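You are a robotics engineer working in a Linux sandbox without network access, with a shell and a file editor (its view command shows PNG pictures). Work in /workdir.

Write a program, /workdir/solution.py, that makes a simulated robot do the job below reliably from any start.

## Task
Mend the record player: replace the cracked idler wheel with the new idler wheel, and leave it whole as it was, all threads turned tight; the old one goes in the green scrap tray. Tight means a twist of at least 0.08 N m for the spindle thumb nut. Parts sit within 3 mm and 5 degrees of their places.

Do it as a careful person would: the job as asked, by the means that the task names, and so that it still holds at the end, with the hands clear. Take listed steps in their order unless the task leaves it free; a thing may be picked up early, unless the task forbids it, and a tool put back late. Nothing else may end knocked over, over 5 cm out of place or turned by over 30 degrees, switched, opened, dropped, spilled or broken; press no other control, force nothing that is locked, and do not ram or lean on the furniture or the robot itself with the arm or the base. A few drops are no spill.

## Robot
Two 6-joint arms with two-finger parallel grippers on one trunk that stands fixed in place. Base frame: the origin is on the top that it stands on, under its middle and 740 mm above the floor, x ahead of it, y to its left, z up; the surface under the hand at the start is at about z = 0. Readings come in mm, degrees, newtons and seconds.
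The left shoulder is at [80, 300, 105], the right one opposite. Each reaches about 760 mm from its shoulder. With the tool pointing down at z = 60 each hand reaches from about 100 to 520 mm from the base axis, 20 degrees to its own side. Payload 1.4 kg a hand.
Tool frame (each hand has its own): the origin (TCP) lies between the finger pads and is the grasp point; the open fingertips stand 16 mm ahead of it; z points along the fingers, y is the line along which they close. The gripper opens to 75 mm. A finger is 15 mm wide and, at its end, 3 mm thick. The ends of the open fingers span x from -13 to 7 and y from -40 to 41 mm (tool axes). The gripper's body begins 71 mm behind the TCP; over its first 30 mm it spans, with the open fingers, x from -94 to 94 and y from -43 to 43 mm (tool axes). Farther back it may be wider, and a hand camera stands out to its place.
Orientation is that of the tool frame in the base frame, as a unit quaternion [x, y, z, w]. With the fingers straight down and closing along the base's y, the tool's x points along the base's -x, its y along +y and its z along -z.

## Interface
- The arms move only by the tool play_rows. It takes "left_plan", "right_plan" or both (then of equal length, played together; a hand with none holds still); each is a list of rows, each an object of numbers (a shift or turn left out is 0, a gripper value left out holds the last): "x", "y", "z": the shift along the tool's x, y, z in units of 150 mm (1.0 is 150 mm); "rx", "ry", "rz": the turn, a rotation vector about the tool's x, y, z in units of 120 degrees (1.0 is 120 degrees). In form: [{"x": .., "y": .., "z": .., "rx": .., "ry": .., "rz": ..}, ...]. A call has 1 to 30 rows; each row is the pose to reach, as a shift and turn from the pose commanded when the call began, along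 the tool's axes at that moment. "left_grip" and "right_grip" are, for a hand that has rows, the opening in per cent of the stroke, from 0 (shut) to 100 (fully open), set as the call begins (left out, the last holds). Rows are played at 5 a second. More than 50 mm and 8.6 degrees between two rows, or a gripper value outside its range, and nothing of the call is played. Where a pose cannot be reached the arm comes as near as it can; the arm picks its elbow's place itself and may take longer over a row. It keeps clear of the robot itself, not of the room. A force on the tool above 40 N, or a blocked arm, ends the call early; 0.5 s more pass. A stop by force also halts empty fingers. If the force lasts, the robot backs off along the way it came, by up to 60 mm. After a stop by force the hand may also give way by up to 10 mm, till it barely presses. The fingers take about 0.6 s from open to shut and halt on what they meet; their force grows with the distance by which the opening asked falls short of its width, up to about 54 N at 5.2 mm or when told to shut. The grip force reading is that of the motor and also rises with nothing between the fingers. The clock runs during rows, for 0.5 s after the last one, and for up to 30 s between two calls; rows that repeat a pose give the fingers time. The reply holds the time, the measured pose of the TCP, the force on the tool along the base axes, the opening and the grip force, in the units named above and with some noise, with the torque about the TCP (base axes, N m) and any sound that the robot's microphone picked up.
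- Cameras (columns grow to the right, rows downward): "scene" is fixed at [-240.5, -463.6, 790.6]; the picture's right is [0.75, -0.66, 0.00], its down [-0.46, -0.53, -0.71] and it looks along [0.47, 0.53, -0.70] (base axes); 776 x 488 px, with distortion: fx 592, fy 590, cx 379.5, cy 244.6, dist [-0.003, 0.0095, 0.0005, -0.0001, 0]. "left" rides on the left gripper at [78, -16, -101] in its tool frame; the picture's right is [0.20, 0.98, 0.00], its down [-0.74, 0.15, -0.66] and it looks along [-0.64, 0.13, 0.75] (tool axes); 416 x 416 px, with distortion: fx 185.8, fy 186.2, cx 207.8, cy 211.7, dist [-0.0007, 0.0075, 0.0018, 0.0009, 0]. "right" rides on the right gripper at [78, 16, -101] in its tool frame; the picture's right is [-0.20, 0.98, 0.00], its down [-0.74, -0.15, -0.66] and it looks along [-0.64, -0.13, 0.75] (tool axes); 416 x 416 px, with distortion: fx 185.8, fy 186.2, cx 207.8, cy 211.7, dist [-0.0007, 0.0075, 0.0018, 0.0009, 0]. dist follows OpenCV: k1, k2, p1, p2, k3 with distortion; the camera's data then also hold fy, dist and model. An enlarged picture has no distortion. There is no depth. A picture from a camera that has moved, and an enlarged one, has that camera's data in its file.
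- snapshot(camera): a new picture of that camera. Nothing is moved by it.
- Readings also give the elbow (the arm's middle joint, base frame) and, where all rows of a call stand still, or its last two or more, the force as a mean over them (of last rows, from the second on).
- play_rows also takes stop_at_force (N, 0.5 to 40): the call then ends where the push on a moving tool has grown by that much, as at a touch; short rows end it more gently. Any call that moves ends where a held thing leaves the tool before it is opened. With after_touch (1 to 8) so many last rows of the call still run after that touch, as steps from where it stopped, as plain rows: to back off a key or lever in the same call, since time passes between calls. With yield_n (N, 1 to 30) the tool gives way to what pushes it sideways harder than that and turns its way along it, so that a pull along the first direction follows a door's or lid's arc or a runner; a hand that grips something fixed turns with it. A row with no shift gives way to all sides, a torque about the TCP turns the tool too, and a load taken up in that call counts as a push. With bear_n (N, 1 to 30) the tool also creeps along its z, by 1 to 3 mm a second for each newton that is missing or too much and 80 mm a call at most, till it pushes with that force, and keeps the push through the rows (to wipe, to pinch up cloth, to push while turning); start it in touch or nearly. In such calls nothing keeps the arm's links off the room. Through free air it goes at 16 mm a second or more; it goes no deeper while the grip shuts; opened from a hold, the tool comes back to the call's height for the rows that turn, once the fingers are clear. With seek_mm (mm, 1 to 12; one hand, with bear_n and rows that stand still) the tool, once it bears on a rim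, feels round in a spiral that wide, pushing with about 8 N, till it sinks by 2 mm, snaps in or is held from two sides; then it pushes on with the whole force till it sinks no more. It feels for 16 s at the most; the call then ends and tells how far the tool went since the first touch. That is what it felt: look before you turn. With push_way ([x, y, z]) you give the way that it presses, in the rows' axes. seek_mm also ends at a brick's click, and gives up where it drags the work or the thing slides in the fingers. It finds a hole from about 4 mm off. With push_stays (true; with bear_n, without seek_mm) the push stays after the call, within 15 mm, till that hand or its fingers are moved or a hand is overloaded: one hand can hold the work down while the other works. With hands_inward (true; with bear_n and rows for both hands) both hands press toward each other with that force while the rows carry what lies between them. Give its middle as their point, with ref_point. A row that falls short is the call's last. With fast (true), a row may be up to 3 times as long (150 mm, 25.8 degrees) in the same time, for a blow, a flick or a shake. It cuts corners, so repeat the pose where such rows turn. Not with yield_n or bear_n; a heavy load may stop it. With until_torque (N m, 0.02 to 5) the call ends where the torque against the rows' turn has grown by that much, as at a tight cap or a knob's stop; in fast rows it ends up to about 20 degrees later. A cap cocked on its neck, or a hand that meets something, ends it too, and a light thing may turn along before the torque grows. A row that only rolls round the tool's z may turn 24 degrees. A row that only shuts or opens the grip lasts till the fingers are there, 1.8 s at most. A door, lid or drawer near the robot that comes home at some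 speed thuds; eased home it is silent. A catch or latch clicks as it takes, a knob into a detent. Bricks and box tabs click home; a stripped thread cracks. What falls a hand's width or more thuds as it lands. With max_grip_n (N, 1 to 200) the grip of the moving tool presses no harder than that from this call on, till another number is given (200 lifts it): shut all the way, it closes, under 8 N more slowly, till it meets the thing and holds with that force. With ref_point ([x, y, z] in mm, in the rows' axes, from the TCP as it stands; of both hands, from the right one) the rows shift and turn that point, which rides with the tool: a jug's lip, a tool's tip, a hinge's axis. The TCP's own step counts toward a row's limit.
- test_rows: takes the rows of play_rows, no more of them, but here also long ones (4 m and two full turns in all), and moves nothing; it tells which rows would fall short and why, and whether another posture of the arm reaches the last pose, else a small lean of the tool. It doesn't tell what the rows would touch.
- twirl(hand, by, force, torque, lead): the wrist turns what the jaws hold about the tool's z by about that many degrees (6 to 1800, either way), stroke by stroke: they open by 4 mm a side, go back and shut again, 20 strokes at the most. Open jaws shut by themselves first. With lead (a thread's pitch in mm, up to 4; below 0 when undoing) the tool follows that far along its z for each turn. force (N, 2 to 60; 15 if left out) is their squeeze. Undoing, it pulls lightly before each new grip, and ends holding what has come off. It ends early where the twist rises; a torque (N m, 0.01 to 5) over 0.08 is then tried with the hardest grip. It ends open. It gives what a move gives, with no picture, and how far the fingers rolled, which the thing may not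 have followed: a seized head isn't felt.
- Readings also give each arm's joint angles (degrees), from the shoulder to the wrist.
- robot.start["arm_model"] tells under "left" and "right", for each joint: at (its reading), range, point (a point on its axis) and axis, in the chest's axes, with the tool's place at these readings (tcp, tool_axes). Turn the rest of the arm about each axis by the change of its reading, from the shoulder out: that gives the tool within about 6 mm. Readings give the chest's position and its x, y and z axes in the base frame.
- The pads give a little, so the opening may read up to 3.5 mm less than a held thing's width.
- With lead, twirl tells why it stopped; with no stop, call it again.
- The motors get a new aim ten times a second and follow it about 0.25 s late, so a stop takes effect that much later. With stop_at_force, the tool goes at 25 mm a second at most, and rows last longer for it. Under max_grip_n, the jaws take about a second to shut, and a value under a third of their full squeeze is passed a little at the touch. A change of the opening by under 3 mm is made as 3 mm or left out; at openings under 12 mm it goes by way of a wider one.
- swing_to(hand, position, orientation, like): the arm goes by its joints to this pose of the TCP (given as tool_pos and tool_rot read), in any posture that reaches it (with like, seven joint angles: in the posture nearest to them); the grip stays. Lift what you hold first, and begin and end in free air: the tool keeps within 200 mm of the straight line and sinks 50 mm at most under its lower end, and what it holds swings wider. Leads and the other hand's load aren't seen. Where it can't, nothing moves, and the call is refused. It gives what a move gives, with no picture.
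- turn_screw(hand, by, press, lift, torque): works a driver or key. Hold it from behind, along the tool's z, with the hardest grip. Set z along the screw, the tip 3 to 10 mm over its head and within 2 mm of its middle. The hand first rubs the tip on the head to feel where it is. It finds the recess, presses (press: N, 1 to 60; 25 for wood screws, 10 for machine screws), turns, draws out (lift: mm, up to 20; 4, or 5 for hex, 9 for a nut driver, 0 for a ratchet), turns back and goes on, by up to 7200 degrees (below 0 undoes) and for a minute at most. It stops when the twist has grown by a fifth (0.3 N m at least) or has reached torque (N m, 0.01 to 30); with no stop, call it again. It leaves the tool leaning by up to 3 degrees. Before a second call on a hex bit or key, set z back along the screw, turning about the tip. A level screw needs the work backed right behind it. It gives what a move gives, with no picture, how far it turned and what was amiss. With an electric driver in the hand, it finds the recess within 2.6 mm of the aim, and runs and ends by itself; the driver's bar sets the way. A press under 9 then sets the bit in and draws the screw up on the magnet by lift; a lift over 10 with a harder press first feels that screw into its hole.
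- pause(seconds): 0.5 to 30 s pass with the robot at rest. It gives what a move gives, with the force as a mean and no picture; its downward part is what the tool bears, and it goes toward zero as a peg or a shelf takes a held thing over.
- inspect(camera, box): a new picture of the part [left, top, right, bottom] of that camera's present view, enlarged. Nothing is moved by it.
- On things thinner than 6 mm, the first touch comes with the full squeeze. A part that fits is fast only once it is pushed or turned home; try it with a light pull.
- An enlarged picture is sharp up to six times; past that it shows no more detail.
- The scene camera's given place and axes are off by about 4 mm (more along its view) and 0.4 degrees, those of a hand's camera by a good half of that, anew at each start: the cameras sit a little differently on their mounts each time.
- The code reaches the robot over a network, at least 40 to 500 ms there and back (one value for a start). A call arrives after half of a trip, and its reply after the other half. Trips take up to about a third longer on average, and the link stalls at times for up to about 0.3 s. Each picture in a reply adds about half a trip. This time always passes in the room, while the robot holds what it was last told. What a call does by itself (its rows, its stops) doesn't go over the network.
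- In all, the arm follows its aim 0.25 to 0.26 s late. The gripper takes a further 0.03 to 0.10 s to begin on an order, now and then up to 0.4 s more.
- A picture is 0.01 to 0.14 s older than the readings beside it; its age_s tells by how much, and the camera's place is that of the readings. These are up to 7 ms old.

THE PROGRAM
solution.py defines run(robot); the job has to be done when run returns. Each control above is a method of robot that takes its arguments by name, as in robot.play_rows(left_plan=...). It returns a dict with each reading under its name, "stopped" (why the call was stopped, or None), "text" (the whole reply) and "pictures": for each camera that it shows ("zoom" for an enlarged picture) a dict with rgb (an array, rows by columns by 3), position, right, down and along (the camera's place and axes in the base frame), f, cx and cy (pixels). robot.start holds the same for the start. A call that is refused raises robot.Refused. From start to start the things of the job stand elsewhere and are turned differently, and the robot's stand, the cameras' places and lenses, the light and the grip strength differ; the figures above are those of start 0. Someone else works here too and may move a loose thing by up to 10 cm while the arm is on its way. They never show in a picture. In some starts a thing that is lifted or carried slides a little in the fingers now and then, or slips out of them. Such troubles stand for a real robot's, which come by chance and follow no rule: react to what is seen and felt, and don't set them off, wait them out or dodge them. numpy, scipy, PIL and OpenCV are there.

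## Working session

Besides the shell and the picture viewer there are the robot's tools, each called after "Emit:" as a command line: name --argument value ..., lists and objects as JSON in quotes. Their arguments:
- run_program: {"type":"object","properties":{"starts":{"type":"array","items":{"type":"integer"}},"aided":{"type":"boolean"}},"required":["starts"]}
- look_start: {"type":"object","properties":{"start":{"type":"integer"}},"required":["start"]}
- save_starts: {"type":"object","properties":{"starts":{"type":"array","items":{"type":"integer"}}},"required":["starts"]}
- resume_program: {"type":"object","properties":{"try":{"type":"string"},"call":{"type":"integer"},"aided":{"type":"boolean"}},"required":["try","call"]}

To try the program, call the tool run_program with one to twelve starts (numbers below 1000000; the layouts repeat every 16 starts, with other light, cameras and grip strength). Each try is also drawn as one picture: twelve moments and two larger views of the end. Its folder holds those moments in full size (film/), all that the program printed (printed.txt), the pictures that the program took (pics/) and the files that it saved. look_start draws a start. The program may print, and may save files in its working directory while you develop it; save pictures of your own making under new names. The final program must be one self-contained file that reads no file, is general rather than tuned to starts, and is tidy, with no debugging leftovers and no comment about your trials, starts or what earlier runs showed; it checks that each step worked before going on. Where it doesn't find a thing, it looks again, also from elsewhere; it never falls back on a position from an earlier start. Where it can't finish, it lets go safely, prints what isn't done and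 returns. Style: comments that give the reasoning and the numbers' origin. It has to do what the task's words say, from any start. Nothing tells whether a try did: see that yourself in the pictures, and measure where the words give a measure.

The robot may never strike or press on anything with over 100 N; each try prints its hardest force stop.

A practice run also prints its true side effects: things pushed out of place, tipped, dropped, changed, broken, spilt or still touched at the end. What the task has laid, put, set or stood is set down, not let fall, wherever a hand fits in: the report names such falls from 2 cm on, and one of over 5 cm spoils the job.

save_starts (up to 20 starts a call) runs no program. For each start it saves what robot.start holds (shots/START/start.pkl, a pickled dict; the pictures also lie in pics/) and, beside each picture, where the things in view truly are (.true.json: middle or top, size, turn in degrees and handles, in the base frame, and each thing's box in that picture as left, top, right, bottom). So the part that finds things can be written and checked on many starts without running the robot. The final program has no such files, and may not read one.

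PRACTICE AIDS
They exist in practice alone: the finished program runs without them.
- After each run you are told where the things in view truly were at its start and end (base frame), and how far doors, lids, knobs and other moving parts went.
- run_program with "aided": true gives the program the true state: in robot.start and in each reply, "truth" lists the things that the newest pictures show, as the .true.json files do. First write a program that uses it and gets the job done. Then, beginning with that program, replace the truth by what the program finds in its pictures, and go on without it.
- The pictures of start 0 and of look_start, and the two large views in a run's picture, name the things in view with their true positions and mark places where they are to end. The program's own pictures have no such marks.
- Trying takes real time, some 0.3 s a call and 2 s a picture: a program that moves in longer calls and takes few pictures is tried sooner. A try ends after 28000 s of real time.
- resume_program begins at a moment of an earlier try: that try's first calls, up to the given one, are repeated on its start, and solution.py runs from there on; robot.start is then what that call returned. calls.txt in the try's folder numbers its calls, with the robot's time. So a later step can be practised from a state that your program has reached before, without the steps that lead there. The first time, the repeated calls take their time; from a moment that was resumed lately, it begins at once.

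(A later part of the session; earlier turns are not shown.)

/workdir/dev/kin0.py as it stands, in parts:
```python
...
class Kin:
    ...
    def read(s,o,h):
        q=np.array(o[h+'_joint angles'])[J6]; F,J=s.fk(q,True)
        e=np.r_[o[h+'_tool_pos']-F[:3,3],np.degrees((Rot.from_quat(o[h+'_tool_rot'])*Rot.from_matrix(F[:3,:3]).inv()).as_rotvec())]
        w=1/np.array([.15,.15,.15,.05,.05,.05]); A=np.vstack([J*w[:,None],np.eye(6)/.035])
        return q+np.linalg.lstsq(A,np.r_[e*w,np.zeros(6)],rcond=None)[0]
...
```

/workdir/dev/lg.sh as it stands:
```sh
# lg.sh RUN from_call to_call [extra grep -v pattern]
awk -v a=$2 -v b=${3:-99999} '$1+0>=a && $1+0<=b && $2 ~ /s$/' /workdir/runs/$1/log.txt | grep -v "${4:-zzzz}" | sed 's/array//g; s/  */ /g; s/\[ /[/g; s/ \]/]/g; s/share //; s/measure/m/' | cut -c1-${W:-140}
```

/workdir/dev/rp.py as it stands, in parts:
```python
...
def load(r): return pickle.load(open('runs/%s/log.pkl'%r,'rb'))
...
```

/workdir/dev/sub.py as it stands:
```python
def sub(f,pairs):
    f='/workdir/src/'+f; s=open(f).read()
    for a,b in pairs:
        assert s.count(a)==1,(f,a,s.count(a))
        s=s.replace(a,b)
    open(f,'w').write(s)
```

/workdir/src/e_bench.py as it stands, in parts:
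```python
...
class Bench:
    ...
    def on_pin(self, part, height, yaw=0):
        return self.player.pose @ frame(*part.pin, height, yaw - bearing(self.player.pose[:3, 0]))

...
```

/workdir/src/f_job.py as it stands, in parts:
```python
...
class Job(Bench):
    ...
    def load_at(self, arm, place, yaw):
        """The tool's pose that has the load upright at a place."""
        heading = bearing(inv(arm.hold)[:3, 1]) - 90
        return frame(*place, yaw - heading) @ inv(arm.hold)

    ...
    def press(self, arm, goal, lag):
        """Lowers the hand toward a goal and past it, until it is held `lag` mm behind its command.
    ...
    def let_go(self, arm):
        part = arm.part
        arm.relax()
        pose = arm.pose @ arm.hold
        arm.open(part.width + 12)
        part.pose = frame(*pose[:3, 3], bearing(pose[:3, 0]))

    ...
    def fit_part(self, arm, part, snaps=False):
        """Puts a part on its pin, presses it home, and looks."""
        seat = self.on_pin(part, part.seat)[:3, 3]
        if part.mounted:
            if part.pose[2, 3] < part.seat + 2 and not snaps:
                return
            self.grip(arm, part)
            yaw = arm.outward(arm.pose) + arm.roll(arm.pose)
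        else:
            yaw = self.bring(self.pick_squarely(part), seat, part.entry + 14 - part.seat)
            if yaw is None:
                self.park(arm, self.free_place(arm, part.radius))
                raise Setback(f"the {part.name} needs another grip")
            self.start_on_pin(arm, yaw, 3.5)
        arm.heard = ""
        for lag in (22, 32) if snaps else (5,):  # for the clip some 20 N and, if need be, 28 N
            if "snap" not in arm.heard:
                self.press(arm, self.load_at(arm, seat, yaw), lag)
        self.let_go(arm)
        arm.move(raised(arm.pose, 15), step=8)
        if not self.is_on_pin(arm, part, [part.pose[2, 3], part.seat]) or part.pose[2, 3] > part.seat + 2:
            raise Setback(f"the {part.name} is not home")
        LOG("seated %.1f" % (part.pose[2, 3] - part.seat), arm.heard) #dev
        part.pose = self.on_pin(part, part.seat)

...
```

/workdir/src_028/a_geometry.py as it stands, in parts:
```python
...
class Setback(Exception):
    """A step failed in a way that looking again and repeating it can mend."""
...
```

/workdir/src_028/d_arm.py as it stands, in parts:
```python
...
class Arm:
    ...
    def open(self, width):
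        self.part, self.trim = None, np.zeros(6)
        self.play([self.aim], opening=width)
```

Emit:
run_program --starts '[100,101,102,103,104,105,107,108,109,110,111,112]' --aided false

```text
start 100: the program ran to its end; ended at 655 s after 556 calls; force stops 0; side effects: none; picture: runs/029_start100/film.png
truly, at the start (base frame, mm): portable record player middle [249.0, 72.0, 56.0], turned -103.0 degrees; new idler wheel middle [152.0, -244.0, 5.0], turned -78.0 degrees; turntable platter middle [260.0, 103.0, 82.0], turned -103.0 degrees; spindle thumb nut middle [260.0, 103.0, 108.0], turned -103.0 degrees; scrap top [263.0, -175.0, 4.0], turned -90.0 degrees; tent card middle [428.0, -400.0, 25.0], turned -90.0 degrees; green scrap tray middle [263.0, -175.0, 11.0], turned -90.0 degrees; finished oil lamp middle [448.0, -520.0, 111.0], turned -120.0 degrees; shade ring middle [208.0, -390.0, 5.0], turned -70.0 degrees; leaflet middle [501.0, -5.0, 133.0], turned -91.0 degrees; china lamp font middle [178.0, -580.0, 48.0], turned -90.0 degrees; lamp burner middle [81.0, -446.0, 20.0], turned 50.0 degrees
truly, at the end (base frame, mm): portable record player middle [249.0, 72.0, 56.0], turned -103.0 degrees; turntable platter middle [260.0, 103.0, 82.0], turned -104.0 degrees; spindle thumb nut middle [260.0, 103.0, 108.0], turned -72.0 degrees; cracked idler wheel middle [254.0, -177.0, 9.0], turned -150.0 degrees; scrap top [263.0, -172.0, 4.0], turned -90.0 degrees; shade ring middle [208.0, -390.0, 5.0], turned -70.0 degrees; green scrap tray middle [263.0, -172.0, 11.0], turned -90.0 degrees; tent card middle [428.0, -400.0, 25.0], turned -90.0 degrees; finished oil lamp middle [448.0, -520.0, 111.0], turned -120.0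 degrees; china lamp font middle [178.0, -580.0, 48.0], turned -90.0 degrees; leaflet middle [501.0, -5.0, 133.0], turned -91.0 degrees
The record player is mended.

start 101: the program ran to its end; ended at 571 s after 458 calls; force stops 0; side effects: none; picture: runs/029_start101/film.png
truly, at the start (base frame, mm): portable record player middle [269.0, 64.0, 56.0], turned -94.0 degrees; new idler wheel middle [143.0, -203.0, 5.0], turned -115.0 degrees; turntable platter middle [275.0, 95.0, 82.0], turned -94.0 degrees; spindle thumb nut middle [275.0, 95.0, 108.0], turned -94.0 degrees; scrap top [263.0, -175.0, 4.0], turned -90.0 degrees; tent card middle [428.0, -400.0, 25.0], turned -90.0 degrees; green scrap tray middle [263.0, -175.0, 11.0], turned -90.0 degrees; finished oil lamp middle [448.0, -520.0, 111.0], turned -120.0 degrees; shade ring middle [208.0, -390.0, 5.0], turned -70.0 degrees; leaflet middle [506.0, -46.0, 133.0], turned -86.0 degrees; china lamp font middle [178.0, -580.0, 48.0], turned -90.0 degrees; lamp burner middle [81.0, -446.0, 20.0], turned 50.0 degrees
truly, at the end (base frame, mm): portable record player middle [269.0, 64.0, 56.0], turned -94.0 degrees; turntable platter middle [275.0, 96.0, 82.0], turned -94.0 degrees; spindle thumb nut middle [275.0, 95.0, 108.0], turned -60.0 degrees; cracked idler wheel middle [257.0, -178.0, 9.0], turned -147.0 degrees; scrap top [263.0, -175.0, 4.0], turned -90.0 degrees; shade ring middle [208.0, -390.0, 5.0], turned -70.0 degrees; green scrap tray middle [263.0, -175.0, 11.0], turned -90.0 degrees; tent card middle [428.0, -400.0, 25.0], turned -90.0 degrees; lamp burner middle [81.0, -446.0, 20.0], turned 50.0 degrees; finished oil lamp middle [448.0, -520.0, 111.0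], turned -120.0 degrees; china lamp font middle [178.0, -580.0, 48.0], turned -90.0 degrees; leaflet middle [506.0, -46.0, 133.0], turned -86.0 degrees
The record player is mended.

start 102: the program ran to its end; ended at 659 s after 522 calls; force stops 0; side effects: none; picture: runs/029_start102/film.png
truly, at the start (base frame, mm): portable record player middle [270.0, 41.0, 56.0], turned -77.0 degrees; new idler wheel middle [157.0, -227.0, 5.0], turned -75.0 degrees; turntable platter middle [267.0, 73.0, 82.0], turned -77.0 degrees; spindle thumb nut middle [267.0, 73.0, 108.0], turned -77.0 degrees; scrap top [263.0, -175.0, 4.0], turned -90.0 degrees; tent card middle [428.0, -400.0, 25.0], turned -90.0 degrees; green scrap tray middle [263.0, -175.0, 11.0], turned -90.0 degrees; finished oil lamp middle [448.0, -520.0, 111.0], turned -120.0 degrees; shade ring middle [208.0, -390.0, 5.0], turned -70.0 degrees; leaflet middle [517.0, 42.0, 133.0], turned -90.0 degrees
truly, at the end (base frame, mm): portable record player middle [270.0, 41.0, 56.0], turned -77.0 degrees; turntable platter middle [267.0, 74.0, 82.0], turned -72.0 degrees; spindle thumb nut middle [267.0, 73.0, 108.0], turned -21.0 degrees; cracked idler wheel middle [254.0, -183.0, 9.0], turned -148.0 degrees; scrap top [260.0, -181.0, 4.0], turned -90.0 degrees; shade ring middle [208.0, -390.0, 5.0], turned -70.0 degrees; green scrap tray middle [260.0, -181.0, 11.0], turned -90.0 degrees; tent card middle [428.0, -400.0, 25.0], turned -90.0 degrees; finished oil lamp middle [448.0, -520.0, 111.0], turned -120.0 degrees; china lamp font middle [178.0, -580.0, 48.0], turned -90.0 degrees; leaflet middle [517.0, 42.0, 133.0], turned -90.0 degrees
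The record player is mended.

start 103: the program ran to its end; ended at 737 s after 543 calls; force stops 0; side effects: none; picture: runs/029_start103/film.png
truly, at the start (base frame, mm): portable record player middle [248.0, 51.0, 56.0], turned -76.0 degrees; new idler wheel middle [70.0, -85.0, 5.0], turned -66.0 degrees; turntable platter middle [245.0, 83.0, 82.0], turned -76.0 degrees; spindle thumb nut middle [245.0, 83.0, 108.0], turned -76.0 degrees; scrap top [263.0, -175.0, 4.0], turned -90.0 degrees; tent card middle [428.0, -400.0, 25.0], turned -90.0 degrees; green scrap tray middle [263.0, -175.0, 11.0], turned -90.0 degrees; finished oil lamp middle [448.0, -520.0, 111.0], turned -120.0 degrees; leaflet middle [522.0, -99.0, 133.0], turned -94.0 degrees; shade ring middle [208.0, -390.0, 5.0], turned -70.0 degrees; china lamp font middle [178.0, -580.0, 48.0], turned -90.0 degrees; lamp burner middle [81.0, -446.0, 20.0], turned 50.0 degrees
truly, at the end (base frame, mm): portable record player middle [248.0, 51.0, 56.0], turned -76.0 degrees; turntable platter middle [245.0, 83.0, 82.0], turned -73.0 degrees; spindle thumb nut middle [245.0, 83.0, 108.0], turned -66.0 degrees; cracked idler wheel middle [256.0, -176.0, 9.0], turned -140.0 degrees; scrap top [263.0, -175.0, 4.0], turned -90.0 degrees; shade ring middle [208.0, -390.0, 5.0], turned -70.0 degrees; green scrap tray middle [263.0, -175.0, 11.0], turned -90.0 degrees; tent card middle [428.0, -400.0, 25.0], turned -90.0 degrees; lamp burner middle [81.0, -446.0, 20.0], turned 50.0 degrees; finished oil lamp middle [448.0, -520.0, 111.0], turned -120.0 degrees; china lamp font middle [178.0, -580.0, 48.0], turned -90.0 degrees; leaflet middle [522.0, -99.0, 133.0], turned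 -94.0 degrees
The record player is mended.

start 104: the program ran to its end; ended at 606 s after 522 calls; force stops 0; side effects: none; picture: runs/029_start104/film.png
truly, at the start (base frame, mm): portable record player middle [220.0, 53.0, 56.0], turned -82.0 degrees; new idler wheel middle [48.0, -115.0, 5.0], turned -99.0 degrees; turntable platter middle [220.0, 85.0, 82.0], turned -82.0 degrees; spindle thumb nut middle [220.0, 85.0, 108.0], turned -82.0 degrees; tent card middle [428.0, -400.0, 25.0], turned -90.0 degrees; green scrap tray middle [263.0, -175.0, 11.0], turned -90.0 degrees; finished oil lamp middle [448.0, -520.0, 111.0], turned -120.0 degrees; shade ring middle [208.0, -390.0, 5.0], turned -70.0 degrees; leaflet middle [461.0, 79.0, 133.0], turned -88.0 degrees; china lamp font middle [178.0, -580.0, 48.0], turned -90.0 degrees
truly, at the end (base frame, mm): portable record player middle [220.0, 53.0, 56.0], turned -82.0 degrees; turntable platter middle [220.0, 85.0, 82.0], turned -84.0 degrees; spindle thumb nut middle [220.0, 85.0, 108.0], turned -35.0 degrees; cracked idler wheel middle [257.0, -178.0, 9.0], turned -152.0 degrees; scrap top [263.0, -175.0, 4.0], turned -90.0 degrees; shade ring middle [208.0, -390.0, 5.0], turned -70.0 degrees; green scrap tray middle [263.0, -175.0, 11.0], turned -90.0 degrees; tent card middle [428.0, -400.0, 25.0], turned -90.0 degrees; finished oil lamp middle [448.0, -520.0, 111.0], turned -120.0 degrees; leaflet middle [461.0, 79.0, 133.0], turned -88.0 degrees; china lamp font middle [178.0, -580.0, 48.0], turned -90.0 degrees
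The record player is mended.

start 105: the program ran to its end; ended at 783 s after 512 calls; force stops 0; side effects: none; picture: runs/029_start105/film.png
truly, at the start (base frame, mm): portable record player middle [230.0, 65.0, 56.0], turned -59.0 degrees; new idler wheel middle [142.0, -203.0, 5.0], turned -107.0 degrees; turntable platter middle [217.0, 95.0, 82.0], turned -59.0 degrees; spindle thumb nut middle [217.0, 95.0, 108.0], turned -59.0 degrees; scrap top [263.0, -175.0, 4.0], turned -90.0 degrees; tent card middle [428.0, -400.0, 25.0], turned -90.0 degrees; green scrap tray middle [263.0, -175.0, 11.0], turned -90.0 degrees; finished oil lamp middle [448.0, -520.0, 111.0], turned -120.0 degrees; leaflet middle [522.0, 83.0, 133.0], turned -91.0 degrees; shade ring middle [208.0, -390.0, 5.0], turned -70.0 degrees
truly, at the end (base frame, mm): portable record player middle [230.0, 65.0, 56.0], turned -59.0 degrees; turntable platter middle [217.0, 95.0, 82.0], turned -70.0 degrees; spindle thumb nut middle [217.0, 95.0, 108.0], turned 5.0 degrees; cracked idler wheel middle [255.0, -180.0, 9.0], turned -146.0 degrees; scrap top [263.0, -175.0, 4.0], turned -90.0 degrees; shade ring middle [208.0, -390.0, 5.0], turned -70.0 degrees; green scrap tray middle [263.0, -175.0, 11.0], turned -90.0 degrees; tent card middle [428.0, -400.0, 25.0], turned -90.0 degrees; finished oil lamp middle [448.0, -520.0, 111.0], turned -120.0 degrees; china lamp font middle [178.0, -580.0, 48.0], turned -90.0 degrees; leaflet middle [522.0, 83.0, 133.0], turned -91.0 degrees
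The record player is mended.

start 107: the program ran to its end; ended at 606 s after 554 calls; force stops 0; side effects: none; picture: runs/029_start107/film.png
truly, at the start (base frame, mm): portable record player middle [198.0, 69.0, 56.0], turned -74.0 degrees; new idler wheel middle [53.0, -152.0, 5.0], turned -57.0 degrees; turntable platter middle [192.0, 101.0, 82.0], turned -74.0 degrees; spindle thumb nut middle [192.0, 101.0, 108.0], turned -74.0 degrees; scrap top [263.0, -175.0, 4.0], turned -90.0 degrees; tent card middle [428.0, -400.0, 25.0], turned -90.0 degrees; leaflet middle [503.0, 107.0, 133.0], turned -97.0 degrees; green scrap tray middle [263.0, -175.0, 11.0], turned -90.0 degrees; finished oil lamp middle [448.0, -520.0, 111.0], turned -120.0 degrees; shade ring middle [208.0, -390.0, 5.0], turned -70.0 degrees
truly, at the end (base frame, mm): portable record player middle [198.0, 69.0, 56.0], turned -74.0 degrees; turntable platter middle [193.0, 101.0, 82.0], turned -90.0 degrees; spindle thumb nut middle [192.0, 101.0, 108.0], turned -55.0 degrees; cracked idler wheel middle [260.0, -183.0, 9.0], turned -146.0 degrees; scrap top [263.0, -180.0, 4.0], turned -90.0 degrees; shade ring middle [208.0, -390.0, 5.0], turned -70.0 degrees; green scrap tray middle [263.0, -180.0, 11.0], turned -90.0 degrees; tent card middle [428.0, -400.0, 25.0], turned -90.0 degrees; lamp burner middle [81.0, -446.0, 20.0], turned 50.0 degrees; finished oil lamp middle [448.0, -520.0, 111.0], turned -120.0 degrees; china lamp font middle [178.0, -580.0, 48.0], turned -90.0 degrees; leaflet middle [503.0, 107.0, 133.0], turned -97.0 degrees
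The record player is mended.

start 108: the program ran to its end; ended at 580 s after 465 calls; force stops 0; side effects: none; picture: runs/029_start108/film.png
truly, at the start (base frame, mm): portable record player middle [293.0, 57.0, 56.0], turned -90.0 degrees; new idler wheel middle [129.0, -124.0, 5.0], turned -94.0 degrees; turntable platter middle [297.0, 89.0, 82.0], turned -90.0 degrees; spindle thumb nut middle [297.0, 89.0, 108.0], turned -90.0 degrees; tent card middle [428.0, -400.0, 25.0], turned -90.0 degrees; green scrap tray middle [263.0, -175.0, 11.0], turned -90.0 degrees; finished oil lamp middle [448.0, -520.0, 111.0], turned -120.0 degrees; shade ring middle [208.0, -390.0, 5.0], turned -70.0 degrees; leaflet middle [538.0, 85.0, 133.0], turned -92.0 degrees
truly, at the end (base frame, mm): portable record player middle [293.0, 57.0, 56.0], turned -90.0 degrees; turntable platter middle [297.0, 88.0, 82.0], turned -90.0 degrees; spindle thumb nut middle [297.0, 89.0, 108.0], turned -50.0 degrees; cracked idler wheel middle [255.0, -176.0, 9.0], turned -139.0 degrees; scrap top [263.0, -175.0, 4.0], turned -90.0 degrees; shade ring middle [208.0, -390.0, 5.0], turned -70.0 degrees; green scrap tray middle [263.0, -175.0, 11.0], turned -90.0 degrees; tent card middle [428.0, -400.0, 25.0], turned -90.0 degrees; lamp burner middle [81.0, -446.0, 20.0], turned 50.0 degrees; finished oil lamp middle [448.0, -520.0, 111.0], turned -120.0 degrees; china lamp font middle [178.0, -580.0, 48.0], turned -90.0 degrees; leaflet middle [538.0, 85.0, 133.0], turned -92.0 degrees
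The record player is mended.

start 109: the program ran to its end; ended at 592 s after 476 calls; force stops 0; side effects: none; picture: runs/029_start109/film.png
truly, at the start (base frame, mm): portable record player middle [214.0, 34.0, 56.0], turned -87.0 degrees; new idler wheel middle [135.0, -194.0, 5.0], turned -125.0 degrees; turntable platter middle [216.0, 66.0, 82.0], turned -87.0 degrees; spindle thumb nut middle [216.0, 66.0, 108.0], turned -87.0 degrees; scrap top [263.0, -175.0, 4.0], turned -90.0 degrees; tent card middle [428.0, -400.0, 25.0], turned -90.0 degrees; green scrap tray middle [263.0, -175.0, 11.0], turned -90.0 degrees; finished oil lamp middle [448.0, -520.0, 111.0], turned -120.0 degrees; shade ring middle [208.0, -390.0, 5.0], turned -70.0 degrees; leaflet middle [495.0, -19.0, 133.0], turned -82.0 degrees; china lamp font middle [178.0, -580.0, 48.0], turned -90.0 degrees
truly, at the end (base frame, mm): portable record player middle [214.0, 34.0, 56.0], turned -87.0 degrees; turntable platter middle [217.0, 66.0, 82.0], turned -88.0 degrees; spindle thumb nut middle [216.0, 66.0, 108.0], turned -33.0 degrees; cracked idler wheel middle [255.0, -177.0, 9.0], turned -146.0 degrees; scrap top [263.0, -175.0, 4.0], turned -90.0 degrees; shade ring middle [208.0, -390.0, 5.0], turned -70.0 degrees; green scrap tray middle [263.0, -175.0, 11.0], turned -90.0 degrees; tent card middle [428.0, -400.0, 25.0], turned -90.0 degrees; finished oil lamp middle [448.0, -520.0, 111.0], turned -120.0 degrees; china lamp font middle [178.0, -580.0, 48.0], turned -90.0 degrees; leaflet middle [495.0, -19.0, 133.0], turned -82.0 degrees
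The record player is mended.

start 110: the program ran to its end; ended at 552 s after 468 calls; force stops 0; side effects: none; picture: runs/029_start110/film.png
truly, at the start (base frame, mm): portable record player middle [235.0, 74.0, 56.0], turned -59.0 degrees; new idler wheel middle [109.0, -171.0, 5.0], turned -93.0 degrees; turntable platter middle [222.0, 103.0, 82.0], turned -59.0 degrees; spindle thumb nut middle [222.0, 103.0, 108.0], turned -59.0 degrees; scrap top [263.0, -175.0, 4.0], turned -90.0 degrees; tent card middle [428.0, -400.0, 25.0], turned -90.0 degrees; green scrap tray middle [263.0, -175.0, 11.0], turned -90.0 degrees; finished oil lamp middle [448.0, -520.0, 111.0], turned -120.0 degrees; shade ring middle [208.0, -390.0, 5.0], turned -70.0 degrees; leaflet middle [507.0, 21.0, 133.0], turned -90.0 degrees; china lamp font middle [178.0, -580.0, 48.0], turned -90.0 degrees; lamp burner middle [81.0, -446.0, 20.0], turned 50.0 degrees
truly, at the end (base frame, mm): portable record player middle [235.0, 74.0, 56.0], turned -59.0 degrees; turntable platter middle [222.0, 103.0, 82.0], turned -60.0 degrees; spindle thumb nut middle [222.0, 103.0, 108.0], turned -9.0 degrees; cracked idler wheel middle [257.0, -177.0, 9.0], turned -134.0 degrees; scrap top [263.0, -175.0, 4.0], turned -90.0 degrees; shade ring middle [208.0, -390.0, 5.0], turned -70.0 degrees; green scrap tray middle [263.0, -175.0, 11.0], turned -90.0 degrees; tent card middle [428.0, -400.0, 25.0], turned -90.0 degrees; lamp burner middle [81.0, -446.0, 20.0], turned 50.0 degrees; finished oil lamp middle [448.0, -520.0, 111.0], turned -120.0 degrees; china lamp font middle [178.0, -580.0, 48.0], turned -90.0 degrees; leaflet middle [507.0, 21.0, 133.0],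 turned -90.0 degrees
The record player is mended.

start 111: the program ran to its end; ended at 713 s after 483 calls; force stops 0; side effects: none; picture: runs/029_start111/film.png
truly, at the start (base frame, mm): portable record player middle [219.0, 57.0, 56.0], turned -112.0 degrees; new idler wheel middle [166.0, -204.0, 5.0], turned -120.0 degrees; turntable platter middle [235.0, 85.0, 82.0], turned -112.0 degrees; spindle thumb nut middle [235.0, 85.0, 108.0], turned -112.0 degrees; scrap top [263.0, -175.0, 4.0], turned -90.0 degrees; tent card middle [428.0, -400.0, 25.0], turned -90.0 degrees; green scrap tray middle [263.0, -175.0, 11.0], turned -90.0 degrees; finished oil lamp middle [448.0, -520.0, 111.0], turned -120.0 degrees; shade ring middle [208.0, -390.0, 5.0], turned -70.0 degrees; leaflet middle [512.0, 39.0, 133.0], turned -93.0 degrees
truly, at the end (base frame, mm): portable record player middle [219.0, 57.0, 56.0], turned -112.0 degrees; turntable platter middle [235.0, 85.0, 82.0], turned -109.0 degrees; spindle thumb nut middle [235.0, 85.0, 108.0], turned -14.0 degrees; cracked idler wheel middle [255.0, -179.0, 9.0], turned -154.0 degrees; scrap top [263.0, -175.0, 4.0], turned -90.0 degrees; shade ring middle [208.0, -390.0, 5.0], turned -70.0 degrees; green scrap tray middle [263.0, -175.0, 11.0], turned -90.0 degrees; tent card middle [428.0, -400.0, 25.0], turned -90.0 degrees; finished oil lamp middle [448.0, -520.0, 111.0], turned -120.0 degrees; leaflet middle [512.0, 39.0, 133.0], turned -93.0 degrees
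The record player is mended.

start 112: the program ran to its end; ended at 704 s after 504 calls; force stops 0; side effects: none; picture: runs/029_start112/film.png
truly, at the start (base frame, mm): portable record player middle [259.0, 67.0, 56.0], turned -96.0 degrees; new idler wheel middle [135.0, -215.0, 5.0], turned -92.0 degrees; turntable platter middle [266.0, 98.0, 82.0], turned -96.0 degrees; spindle thumb nut middle [266.0, 98.0, 108.0], turned -96.0 degrees; scrap top [263.0, -175.0, 4.0], turned -90.0 degrees; tent card middle [428.0, -400.0, 25.0], turned -90.0 degrees; green scrap tray middle [263.0, -175.0, 11.0], turned -90.0 degrees; finished oil lamp middle [448.0, -520.0, 111.0], turned -120.0 degrees; shade ring middle [208.0, -390.0, 5.0], turned -70.0 degrees; leaflet middle [521.0, 51.0, 133.0], turned -92.0 degrees; china lamp font middle [178.0, -580.0, 48.0], turned -90.0 degrees; lamp burner middle [81.0, -446.0, 20.0], turned 50.0 degrees
truly, at the end (base frame, mm): portable record player middle [259.0, 67.0, 56.0], turned -96.0 degrees; turntable platter middle [266.0, 99.0, 82.0], turned -108.0 degrees; spindle thumb nut middle [266.0, 99.0, 108.0], turned -33.0 degrees; cracked idler wheel middle [256.0, -179.0, 9.0], turned -152.0 degrees; scrap top [263.0, -175.0, 4.0], turned -90.0 degrees; green scrap tray middle [263.0, -175.0, 11.0], turned -90.0 degrees; shade ring middle [208.0, -390.0, 5.0], turned -70.0 degrees; tent card middle [428.0, -400.0, 25.0], turned -90.0 degrees; lamp burner middle [81.0, -446.0, 20.0], turned 50.0 degrees; finished oil lamp middle [448.0, -520.0, 111.0], turned -120.0 degrees; china lamp font middle [178.0, -580.0, 48.0], turned -90.0 degrees; leaflet middle [521.0, 51.0, 133.0], turned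 -92.0 degrees
The record player is mended.
```

```bash
cd /workdir; for d in runs/029_*; do echo "${d##*/}: $(grep SETBACK $d/log.txt | cut -d' ' -f1,4- | tr '\n' ';')"; done; python3 - <<'E'
import pickle
for r in ('025_start33','025_start36'):
    d=pickle.load(open('/workdir/runs/%s/log.pkl'%r,'rb'))
    cp=sorted(d['cp'].items()); 
    n0=[k for k,v in cp if v[0]=='nut entered'][-1]
    st=[t for t in d['calls'][0][2]['truth'] if 'nut' in t['name']][0]; print(r,'start',st)
    out=[]
    for i,(n,k,o) in enumerate(d['calls']):
        if i>n0-3 and n=='play_rows' and o.get('truth'):
            t=[t for t in o['truth'] if 'nut' in t['name']]
            if t: out.append('%d:y%d z%d tq%.2f w%.0f'%(i,t[0]['yaw'],t[0]['centre'][2],o['left_wrist_torque'][2],o['left_gripper_width']))
    print(' | '.join(out))
E
```

```text
029_start100: 
029_start101: 
029_start102: 211 the new wheel is not where it was;
029_start103: 
029_start104: 122 the platter slipped out of the fingers;
029_start105: 
029_start107: 218 the hand does not get to the new wheel;377 the platter is not where it was;
029_start108: 
029_start109: 
029_start110: 
029_start111: 122 the platter slipped out of the fingers;
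029_start112: 
025_start33 start {'name': 'spindle thumb nut', 'centre': [211.0, 80.0, 108.0], 'size': [25.0, 25.0, 11.0], 'yaw': -60.0, 'tilt': 0, 'foot_top_z': [103.0, 114.0]}
350:y-6 z114 tq0.01 w24 | 351:y159 z114 tq0.01 w24 | 352:y157 z114 tq-0.07 w24 | 353:y158 z114 tq0.01 w44 | 354:y158 z114 tq-0.05 w44 | 357:y154 z114 tq-0.02 w22 | 358:y-43 z113 tq0.01 w22 | 359:y-44 z113 tq-0.05 w22 | 360:y-43 z113 tq-0.02 w44 | 361:y-43 z113 tq-0.01 w44 | 364:y-43 z113 tq0.02 w24 | 365:y122 z113 tq0.04 w24 | 366:y121 z113 tq-0.04 w24 | 367:y121 z113 tq-0.01 w44 | 368:y121 z113 tq-0.07 w44 | 371:y121 z113 tq-0.02 w24 | 372:y-77 z112 tq0.04 w23 | 373:y-78 z112 tq-0.08 w23 | 374:y-78 z112 tq0.02 w44 | 375:y-78 z112 tq-0.01 w44 | 378:y-77 z112 tq-0.01 w23 | 379:y92 z112 tq0.02 w23 | 380:y91 z112 tq-0.04 w22 | 381:y91 z112 tq-0.01 w44 | 382:y91 z112 tq-0.05 w44 | 385:y91 z111 tq-0.02 w24 | 386:y-106 z111 tq0.02 w24 | 387:y-106 z111 tq-0.05 w24 | 388:y-106 z111 tq0.00 w44 | 389:y-106 z111 tq-0.03 w44 | 392:y-106 z111 tq0.00 w23 | 393:y47 z110 tq0.05 w22 | 394:y46 z110 tq-0.06 w22 | 395:y46 z110 tq-0.03 w44 | 396:y46 z110 tq-0.03 w44 | 399:y46 z110 tq-0.03 w24 | 400:y-148 z110 tq0.06 w24 | 401:y-149 z110 tq-0.06 w24 | 402:y-149 z110 tq-0.02 w44 | 403:y-149 z110 tq-0.03 w44 | 406:y-149 z110 tq-0.09 w24 | 407:y-167 z110 tq0.06 w24 | 408:y171 z110 tq0.06 w24 | 409:y153 z110 tq0.02 w24 | 410:y132 z110 tq0.03 w23 | 411:y112 z110 tq0.08 w23 | 412:y92 z110 tq0.05 w23 | 413:y70 z109 tq0.05 w23 | 414:y50 z109 tq0.03 w23 | 415:y31 z109 tq0.09 w23 | 416:y11 z109 tq0.04 w23 | 417:y9 z109 tq-0.03 w23 | 418:y10 z109 tq-0.04 w44 | 419:y10 z109 tq-0.03 w44 | 422:y10 z109 tq-0.03 w23 | 423:y-2 z109 tq0.01 w23 | 424:y-21 z109 tq0.04 w22 | 425:y-41 z109 tq0.08 w22 | 426:y-61 z109 tq0.03 w22 | 427:y-81 z109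 tq0.04 w22 | 428:y-101 z109 tq0.06 w22 | 429:y-122 z109 tq0.07 w22 | 430:y-140 z109 tq0.03 w22 | 431:y-162 z109 tq0.08 w22 | 432:y180 z109 tq0.04 w22 | 433:y179 z109 tq-0.06 w22 | 434:y177 z109 tq-0.05 w44 | 435:y177 z109 tq-0.08 w44 | 438:y177 z109 tq-0.04 w24 | 439:y160 z109 tq0.03 w24 | 440:y139 z109 tq0.01 w24 | 441:y120 z109 tq0.03 w24 | 442:y100 z109 tq0.04 w24 | 443:y80 z108 tq0.02 w24 | 444:y60 z108 tq0.02 w24 | 445:y40 z108 tq0.04 w24 | 446:y19 z108 tq0.09 w24 | 447:y1 z108 tq0.15 w24 | 448:y-7 z108 tq0.06 w23 | 449:y-5 z108 tq-0.25 w23 | 450:y-5 z108 tq-0.08 w44 | 451:y-5 z108 tq-0.01 w44 | 454:y-5 z108 tq-0.06 w24 | 455:y-7 z108 tq0.06 w23 | 456:y-7 z108 tq0.50 w23 | 457:y-7 z108 tq-0.08 w23 | 458:y-7 z108 tq-0.03 w44 | 459:y-7 z108 tq-0.03 w44 | 462:y-7 z108 tq0.00 w24 | 463:y-7 z108 tq0.07 w23 | 464:y-7 z108 tq0.54 w23 | 465:y-7 z108 tq0.06 w23 | 466:y-7 z108 tq0.02 w44 | 467:y-7 z108 tq-0.01 w44 | 470:y-7 z108 tq0.06 w44
025_start36 start {'name': 'spindle thumb nut', 'centre': [260.0, 103.0, 108.0], 'size': [25.0, 25.0, 11.0], 'yaw': -103.0, 'tilt': 0, 'foot_top_z': [103.0, 114.0]}
476:y-82 z114 tq-0.02 w24 | 477:y82 z114 tq0.04 w24 | 478:y81 z114 tq-0.03 w24 | 479:y81 z114 tq-0.05 w44 | 480:y81 z114 tq-0.08 w44 | 483:y76 z114 tq-0.04 w22 | 484:y-120 z113 tq0.04 w22 | 485:y-121 z113 tq-0.08 w22 | 486:y-121 z113 tq-0.05 w44 | 487:y-121 z113 tq-0.04 w44 | 490:y-121 z113 tq-0.06 w24 | 491:y45 z113 tq0.05 w24 | 492:y44 z113 tq-0.08 w24 | 493:y44 z113 tq-0.03 w44 | 494:y44 z113 tq-0.02 w44 | 497:y44 z113 tq-0.01 w24 | 498:y-155 z112 tq0.05 w24 | 499:y-157 z112 tq-0.05 w23 | 500:y-157 z112 tq-0.07 w44 | 501:y-157 z112 tq-0.02 w44 | 504:y-157 z112 tq-0.04 w23 | 505:y16 z112 tq0.07 w22 | 506:y15 z112 tq-0.05 w22 | 507:y14 z112 tq-0.02 w44 | 508:y14 z112 tq-0.06 w44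 | 511:y14 z111 tq-0.04 w24 | 512:y179 z111 tq0.04 w24 | 513:y178 z111 tq-0.12 w24 | 514:y178 z111 tq-0.01 w44 | 515:y178 z111 tq-0.06 w44 | 518:y178 z111 tq-0.04 w24 | 519:y-21 z110 tq0.06 w23 | 520:y-24 z110 tq-0.05 w23 | 521:y-24 z110 tq-0.03 w44 | 522:y-24 z110 tq-0.02 w44 | 525:y-24 z110 tq-0.05 w24 | 526:y-38 z110 tq0.04 w23 | 527:y-56 z110 tq0.03 w23 | 528:y-73 z110 tq0.07 w23 | 529:y-85 z110 tq0.04 w23 | 530:y-103 z110 tq0.01 w22 | 531:y-121 z110 tq0.05 w22 | 532:y-139 z110 tq0.03 w22 | 533:y-157 z110 tq0.04 w22 | 534:y-175 z110 tq0.07 w22 | 535:y167 z110 tq0.02 w22 | 536:y149 z110 tq0.02 w22 | 537:y148 z110 tq-0.06 w22 | 538:y149 z110 tq-0.04 w44 | 539:y149 z110 tq-0.08 w44 | 542:y149 z110 tq-0.03 w24 | 543:y134 z110 tq0.04 w24 | 544:y116 z110 tq0.06 w24 | 545:y98 z110 tq0.08 w24 | 546:y80 z110 tq0.00 w24 | 547:y62 z110 tq0.08 w24 | 548:y42 z110 tq0.06 w24 | 549:y24 z110 tq0.04 w24 | 550:y8 z109 tq0.06 w24 | 551:y-10 z109 tq0.04 w24 | 552:y-28 z109 tq0.07 w24 | 553:y-47 z109 tq0.08 w24 | 554:y-48 z109 tq-0.05 w24 | 555:y-48 z109 tq-0.04 w44 | 556:y-48 z109 tq-0.06 w44 | 559:y-48 z109 tq-0.03 w23 | 560:y-65 z109 tq0.07 w23 | 561:y-82 z109 tq0.05 w23 | 562:y-101 z109 tq0.04 w23 | 563:y-120 z109 tq0.00 w23 | 564:y-139 z109 tq0.03 w23 | 565:y-158 z109 tq0.07 w23 | 566:y179 z109 tq0.06 w22 | 567:y160 z109 tq0.11 w22 | 568:y142 z109 tq0.08 w22 | 569:y125 z109 tq0.02 w22 | 570:y106 z109 tq0.06 w22 | 571:y105 z109 tq-0.08 w22 | 572:y105 z109 tq-0.02 w44 | 573:y105 z109 tq-0.06 w44 | 576:y105 z109 tq-0.03 w24 | 577:y90 z109 tq0.06 w24 | 578:y72 z109 tq0.04 w24 | 579:y54 z109 tq0.01 w24 | 580:y36 z109 tq0.11 w24 | 581:y18 z109 tq0.06 w24 | 582:y0 z108 tq0.07 w24 | 583:y-18 z108 tq0.02 w24 | 584:y-36 z108 tq0.01 w24 | 585:y-54 z108 tq0.08 w24 | 586:y-71 z108 tq0.17 w24 | 587:y-76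 z108 tq0.19 w22 | 588:y-77 z108 tq-0.19 w22 | 589:y-77 z108 tq-0.03 w44 | 590:y-77 z108 tq-0.07 w44 | 593:y-77 z108 tq0.00 w24 | 594:y-82 z108 tq0.14 w24 | 595:y-83 z108 tq0.65 w23 | 596:y-83 z108 tq0.06 w23 | 597:y-82 z108 tq-0.07 w44 | 598:y-82 z108 tq-0.05 w44 | 601:y-82 z108 tq-0.05 w24 | 602:y-82 z108 tq0.08 w23 | 603:y-83 z108 tq0.49 w23 | 604:y-82 z108 tq-0.02 w23 | 605:y-82 z108 tq-0.03 w44 | 606:y-82 z108 tq-0.06 w44 | 609:y-82 z108 tq0.06 w44
```

```bash
cd /workdir && for r in 029_start104 029_start111; do W=150 sh dev/lg.sh $r 114 140 "player\|turn\|aslant" | head -24; echo; done; W=150 sh dev/lg.sh 029_start107 200 222 "player\|turn\|aslant";  W=150 sh dev/lg.sh 029_start107 366 385 "player\|turn\|aslant"
```

```text
115 176s m platter 0.93 [0.21 -0.35 0.25 0.11 0.27 -0.]
115 176s reach [0.85 -0.28 -1.3 0.03 -0.07 0.01]
118 178s m platter 0.94 [-0.15 0.17 0.23 0.15 0.28 -0.]
118 178s reach [0.21 0.75 -0.95 0.2 0.05 0.03]
119 181s shut platter 37.2
121 181s m platter 0.91 [0.02 -0.32 0.23 0.04 0.25 -0.]
121 181s hold [-0.78 -0.15 48.04]
122 184s !! play_rows ['stopped in row 7 (left hand): the held thing left the tool; the commanded pose is now the md one']
122 184s SETBACK the platter slipped out of the fingers
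130 188s m platter 0.95 [0.04 0.36 1.44 -0.42 0.83 -0.]
134 195s m platter 0.95 [-0.88 1.07 -0.38 -0.14 0.17 -0.]
137 196s m platter 0.95 [0.34 -0.54 -0.61 -0.12 0.17 -0.]
140 198s m platter 0.94 [0.31 -0.4 -0.26 -0.1 0.14 -0.]
140 198s reach [-0.07 -1.03 0.73 0.09 -0.08 -0.12]

115 211s m platter 0.92 [0.05 -0.2 0. 0.09 0.11 -0.]
118 214s m platter 0.90 [-0.03 -0.07 -0.05 0.1 0.08 -0.]
118 214s reach [1.24 -0.51 -0.59 -0.19 -0.13 0.23]
119 217s shut platter 37.4
121 217s m platter 0.89 [0. 0.01 -0.12 0.04 0.05 -0.]
121 217s hold [-1.23 -2.08 47.54]
122 221s !! play_rows ['stopped in row 7 (left hand): the held thing left the tool; the commanded pose is now the md one']
122 221s SETBACK the platter slipped out of the fingers
130 226s m platter 0.92 [-0.18 0.46 1.05 -0.19 0.17 -0.]
134 234s m platter 0.91 [-0.26 0.51 -0.09 -0.02 0.05 -0.]
137 237s m platter 0.92 [-0.02 -0.01 -0.13 -0.04 0.04 -0.]
140 240s m platter 0.90 [-0.03 -0.06 -0.24 -0.01 0.01 -0.]
140 240s reach [-0.12 0.08 -0.35 -0.01 0.24 0.11]

208 268s m new wheel 1.00 [-1.57 2.44 3.95 -0.29 -0.29 -0.]
210 270s m new wheel 1.00 [-0.56 -0.19 0.19 -0.17 0.01 -0.]
212 271s m new wheel 1.00 [-1.07 0.4 0.05 0. 0.03 0.]
212 271s reach [0.47 2.83 -0.15 0.71 -0.23 0.08]
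214 273s m new wheel 0.99 [0.61 0.62 -0.44 0.16 -0.16 -0.]
214 273s reach [-0.4 -1.68 -3.96 -0.14 0.33 -0.04]
216 275s m new wheel 0.98 [0.47 0.19 -0.16 0.01 0.04 -0.]
216 275s reach [-0.37 -1.68 -4.01 -0.14 0.2 0.02]
218 276s m new wheel 0.99 [0.01 0.3 -0.09 0.04 0. 0.]
218 276s reach [-0.74 -1.9 -3.87 -0.37 0.12 0.16]
218 276s SETBACK the hand does not get to the new wheel
368 391s m idler clip 0.89 [-0.18 -0.12 -1.06 0.03 -0.04 0.]
368 391s seated 0.4 snap
368 391s === CHECKPOINT 8
371 396s find platter [231.59 334.86 0.] [(([229., 338., 0.]), 0.98), (([217., 338., 0.]), 0.42), (([233., 250., 0.]), 0.4)]
372 396s m platter 1.00 [-0.82 1.45 -1.35 1.56 1.38 -0.]
372 396s found platter [228.37 339.51 -0.] slope 0.0
377 400s m platter 0.13 [12.64 15.37 6.21 -0.31 -0.52 -0.]
377 400s SETBACK the platter is not where it was
384 406s find platter [228.37 339.51 -0.] [(([196., 300., 0.]), 0.7), (([288., 276., 0.]), 0.34), (([180., 300., 0.]), 0.33)]
385 406s m platter 0.97 [-1.46 -5.4 -0.03 0.74 1.58 0.]
385 406s found platter [194.91 294.11 -0.] slope 0.0
```

```bash
cd /workdir && python3 - <<'E'
exec(open('/workdir/dev/sub.py').read())
sub('f_job.py',[
("""        seat = self.on_pin(part, part.seat)[:3, 3]
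        if part.mounted:
""","""        seat, arm.heard = self.on_pin(part, part.seat)[:3, 3], ""
        if part.mounted:
"""),
("""        arm.heard = ""
        for lag in (22, 32) if snaps else (5,):  # for the clip some 20 N and, if need be, 28 N
            if "snap" not in arm.heard:
                self.press(arm, self.load_at(arm, seat, yaw), lag)
        self.let_go(arm)
""","""        for lag in (22, 32) if snaps else (5,):  # for the clip some 20 N and, if need be, 28 N
            self.press(arm, self.load_at(arm, seat, yaw), lag)
            if not snaps or "snap" in arm.heard:
                break
        else:
            raise Setback(f"the {part.name} does not snap on")
        self.let_go(arm)
"""),
])
E
sh dev/mk.sh
```

```text
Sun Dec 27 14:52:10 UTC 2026
```

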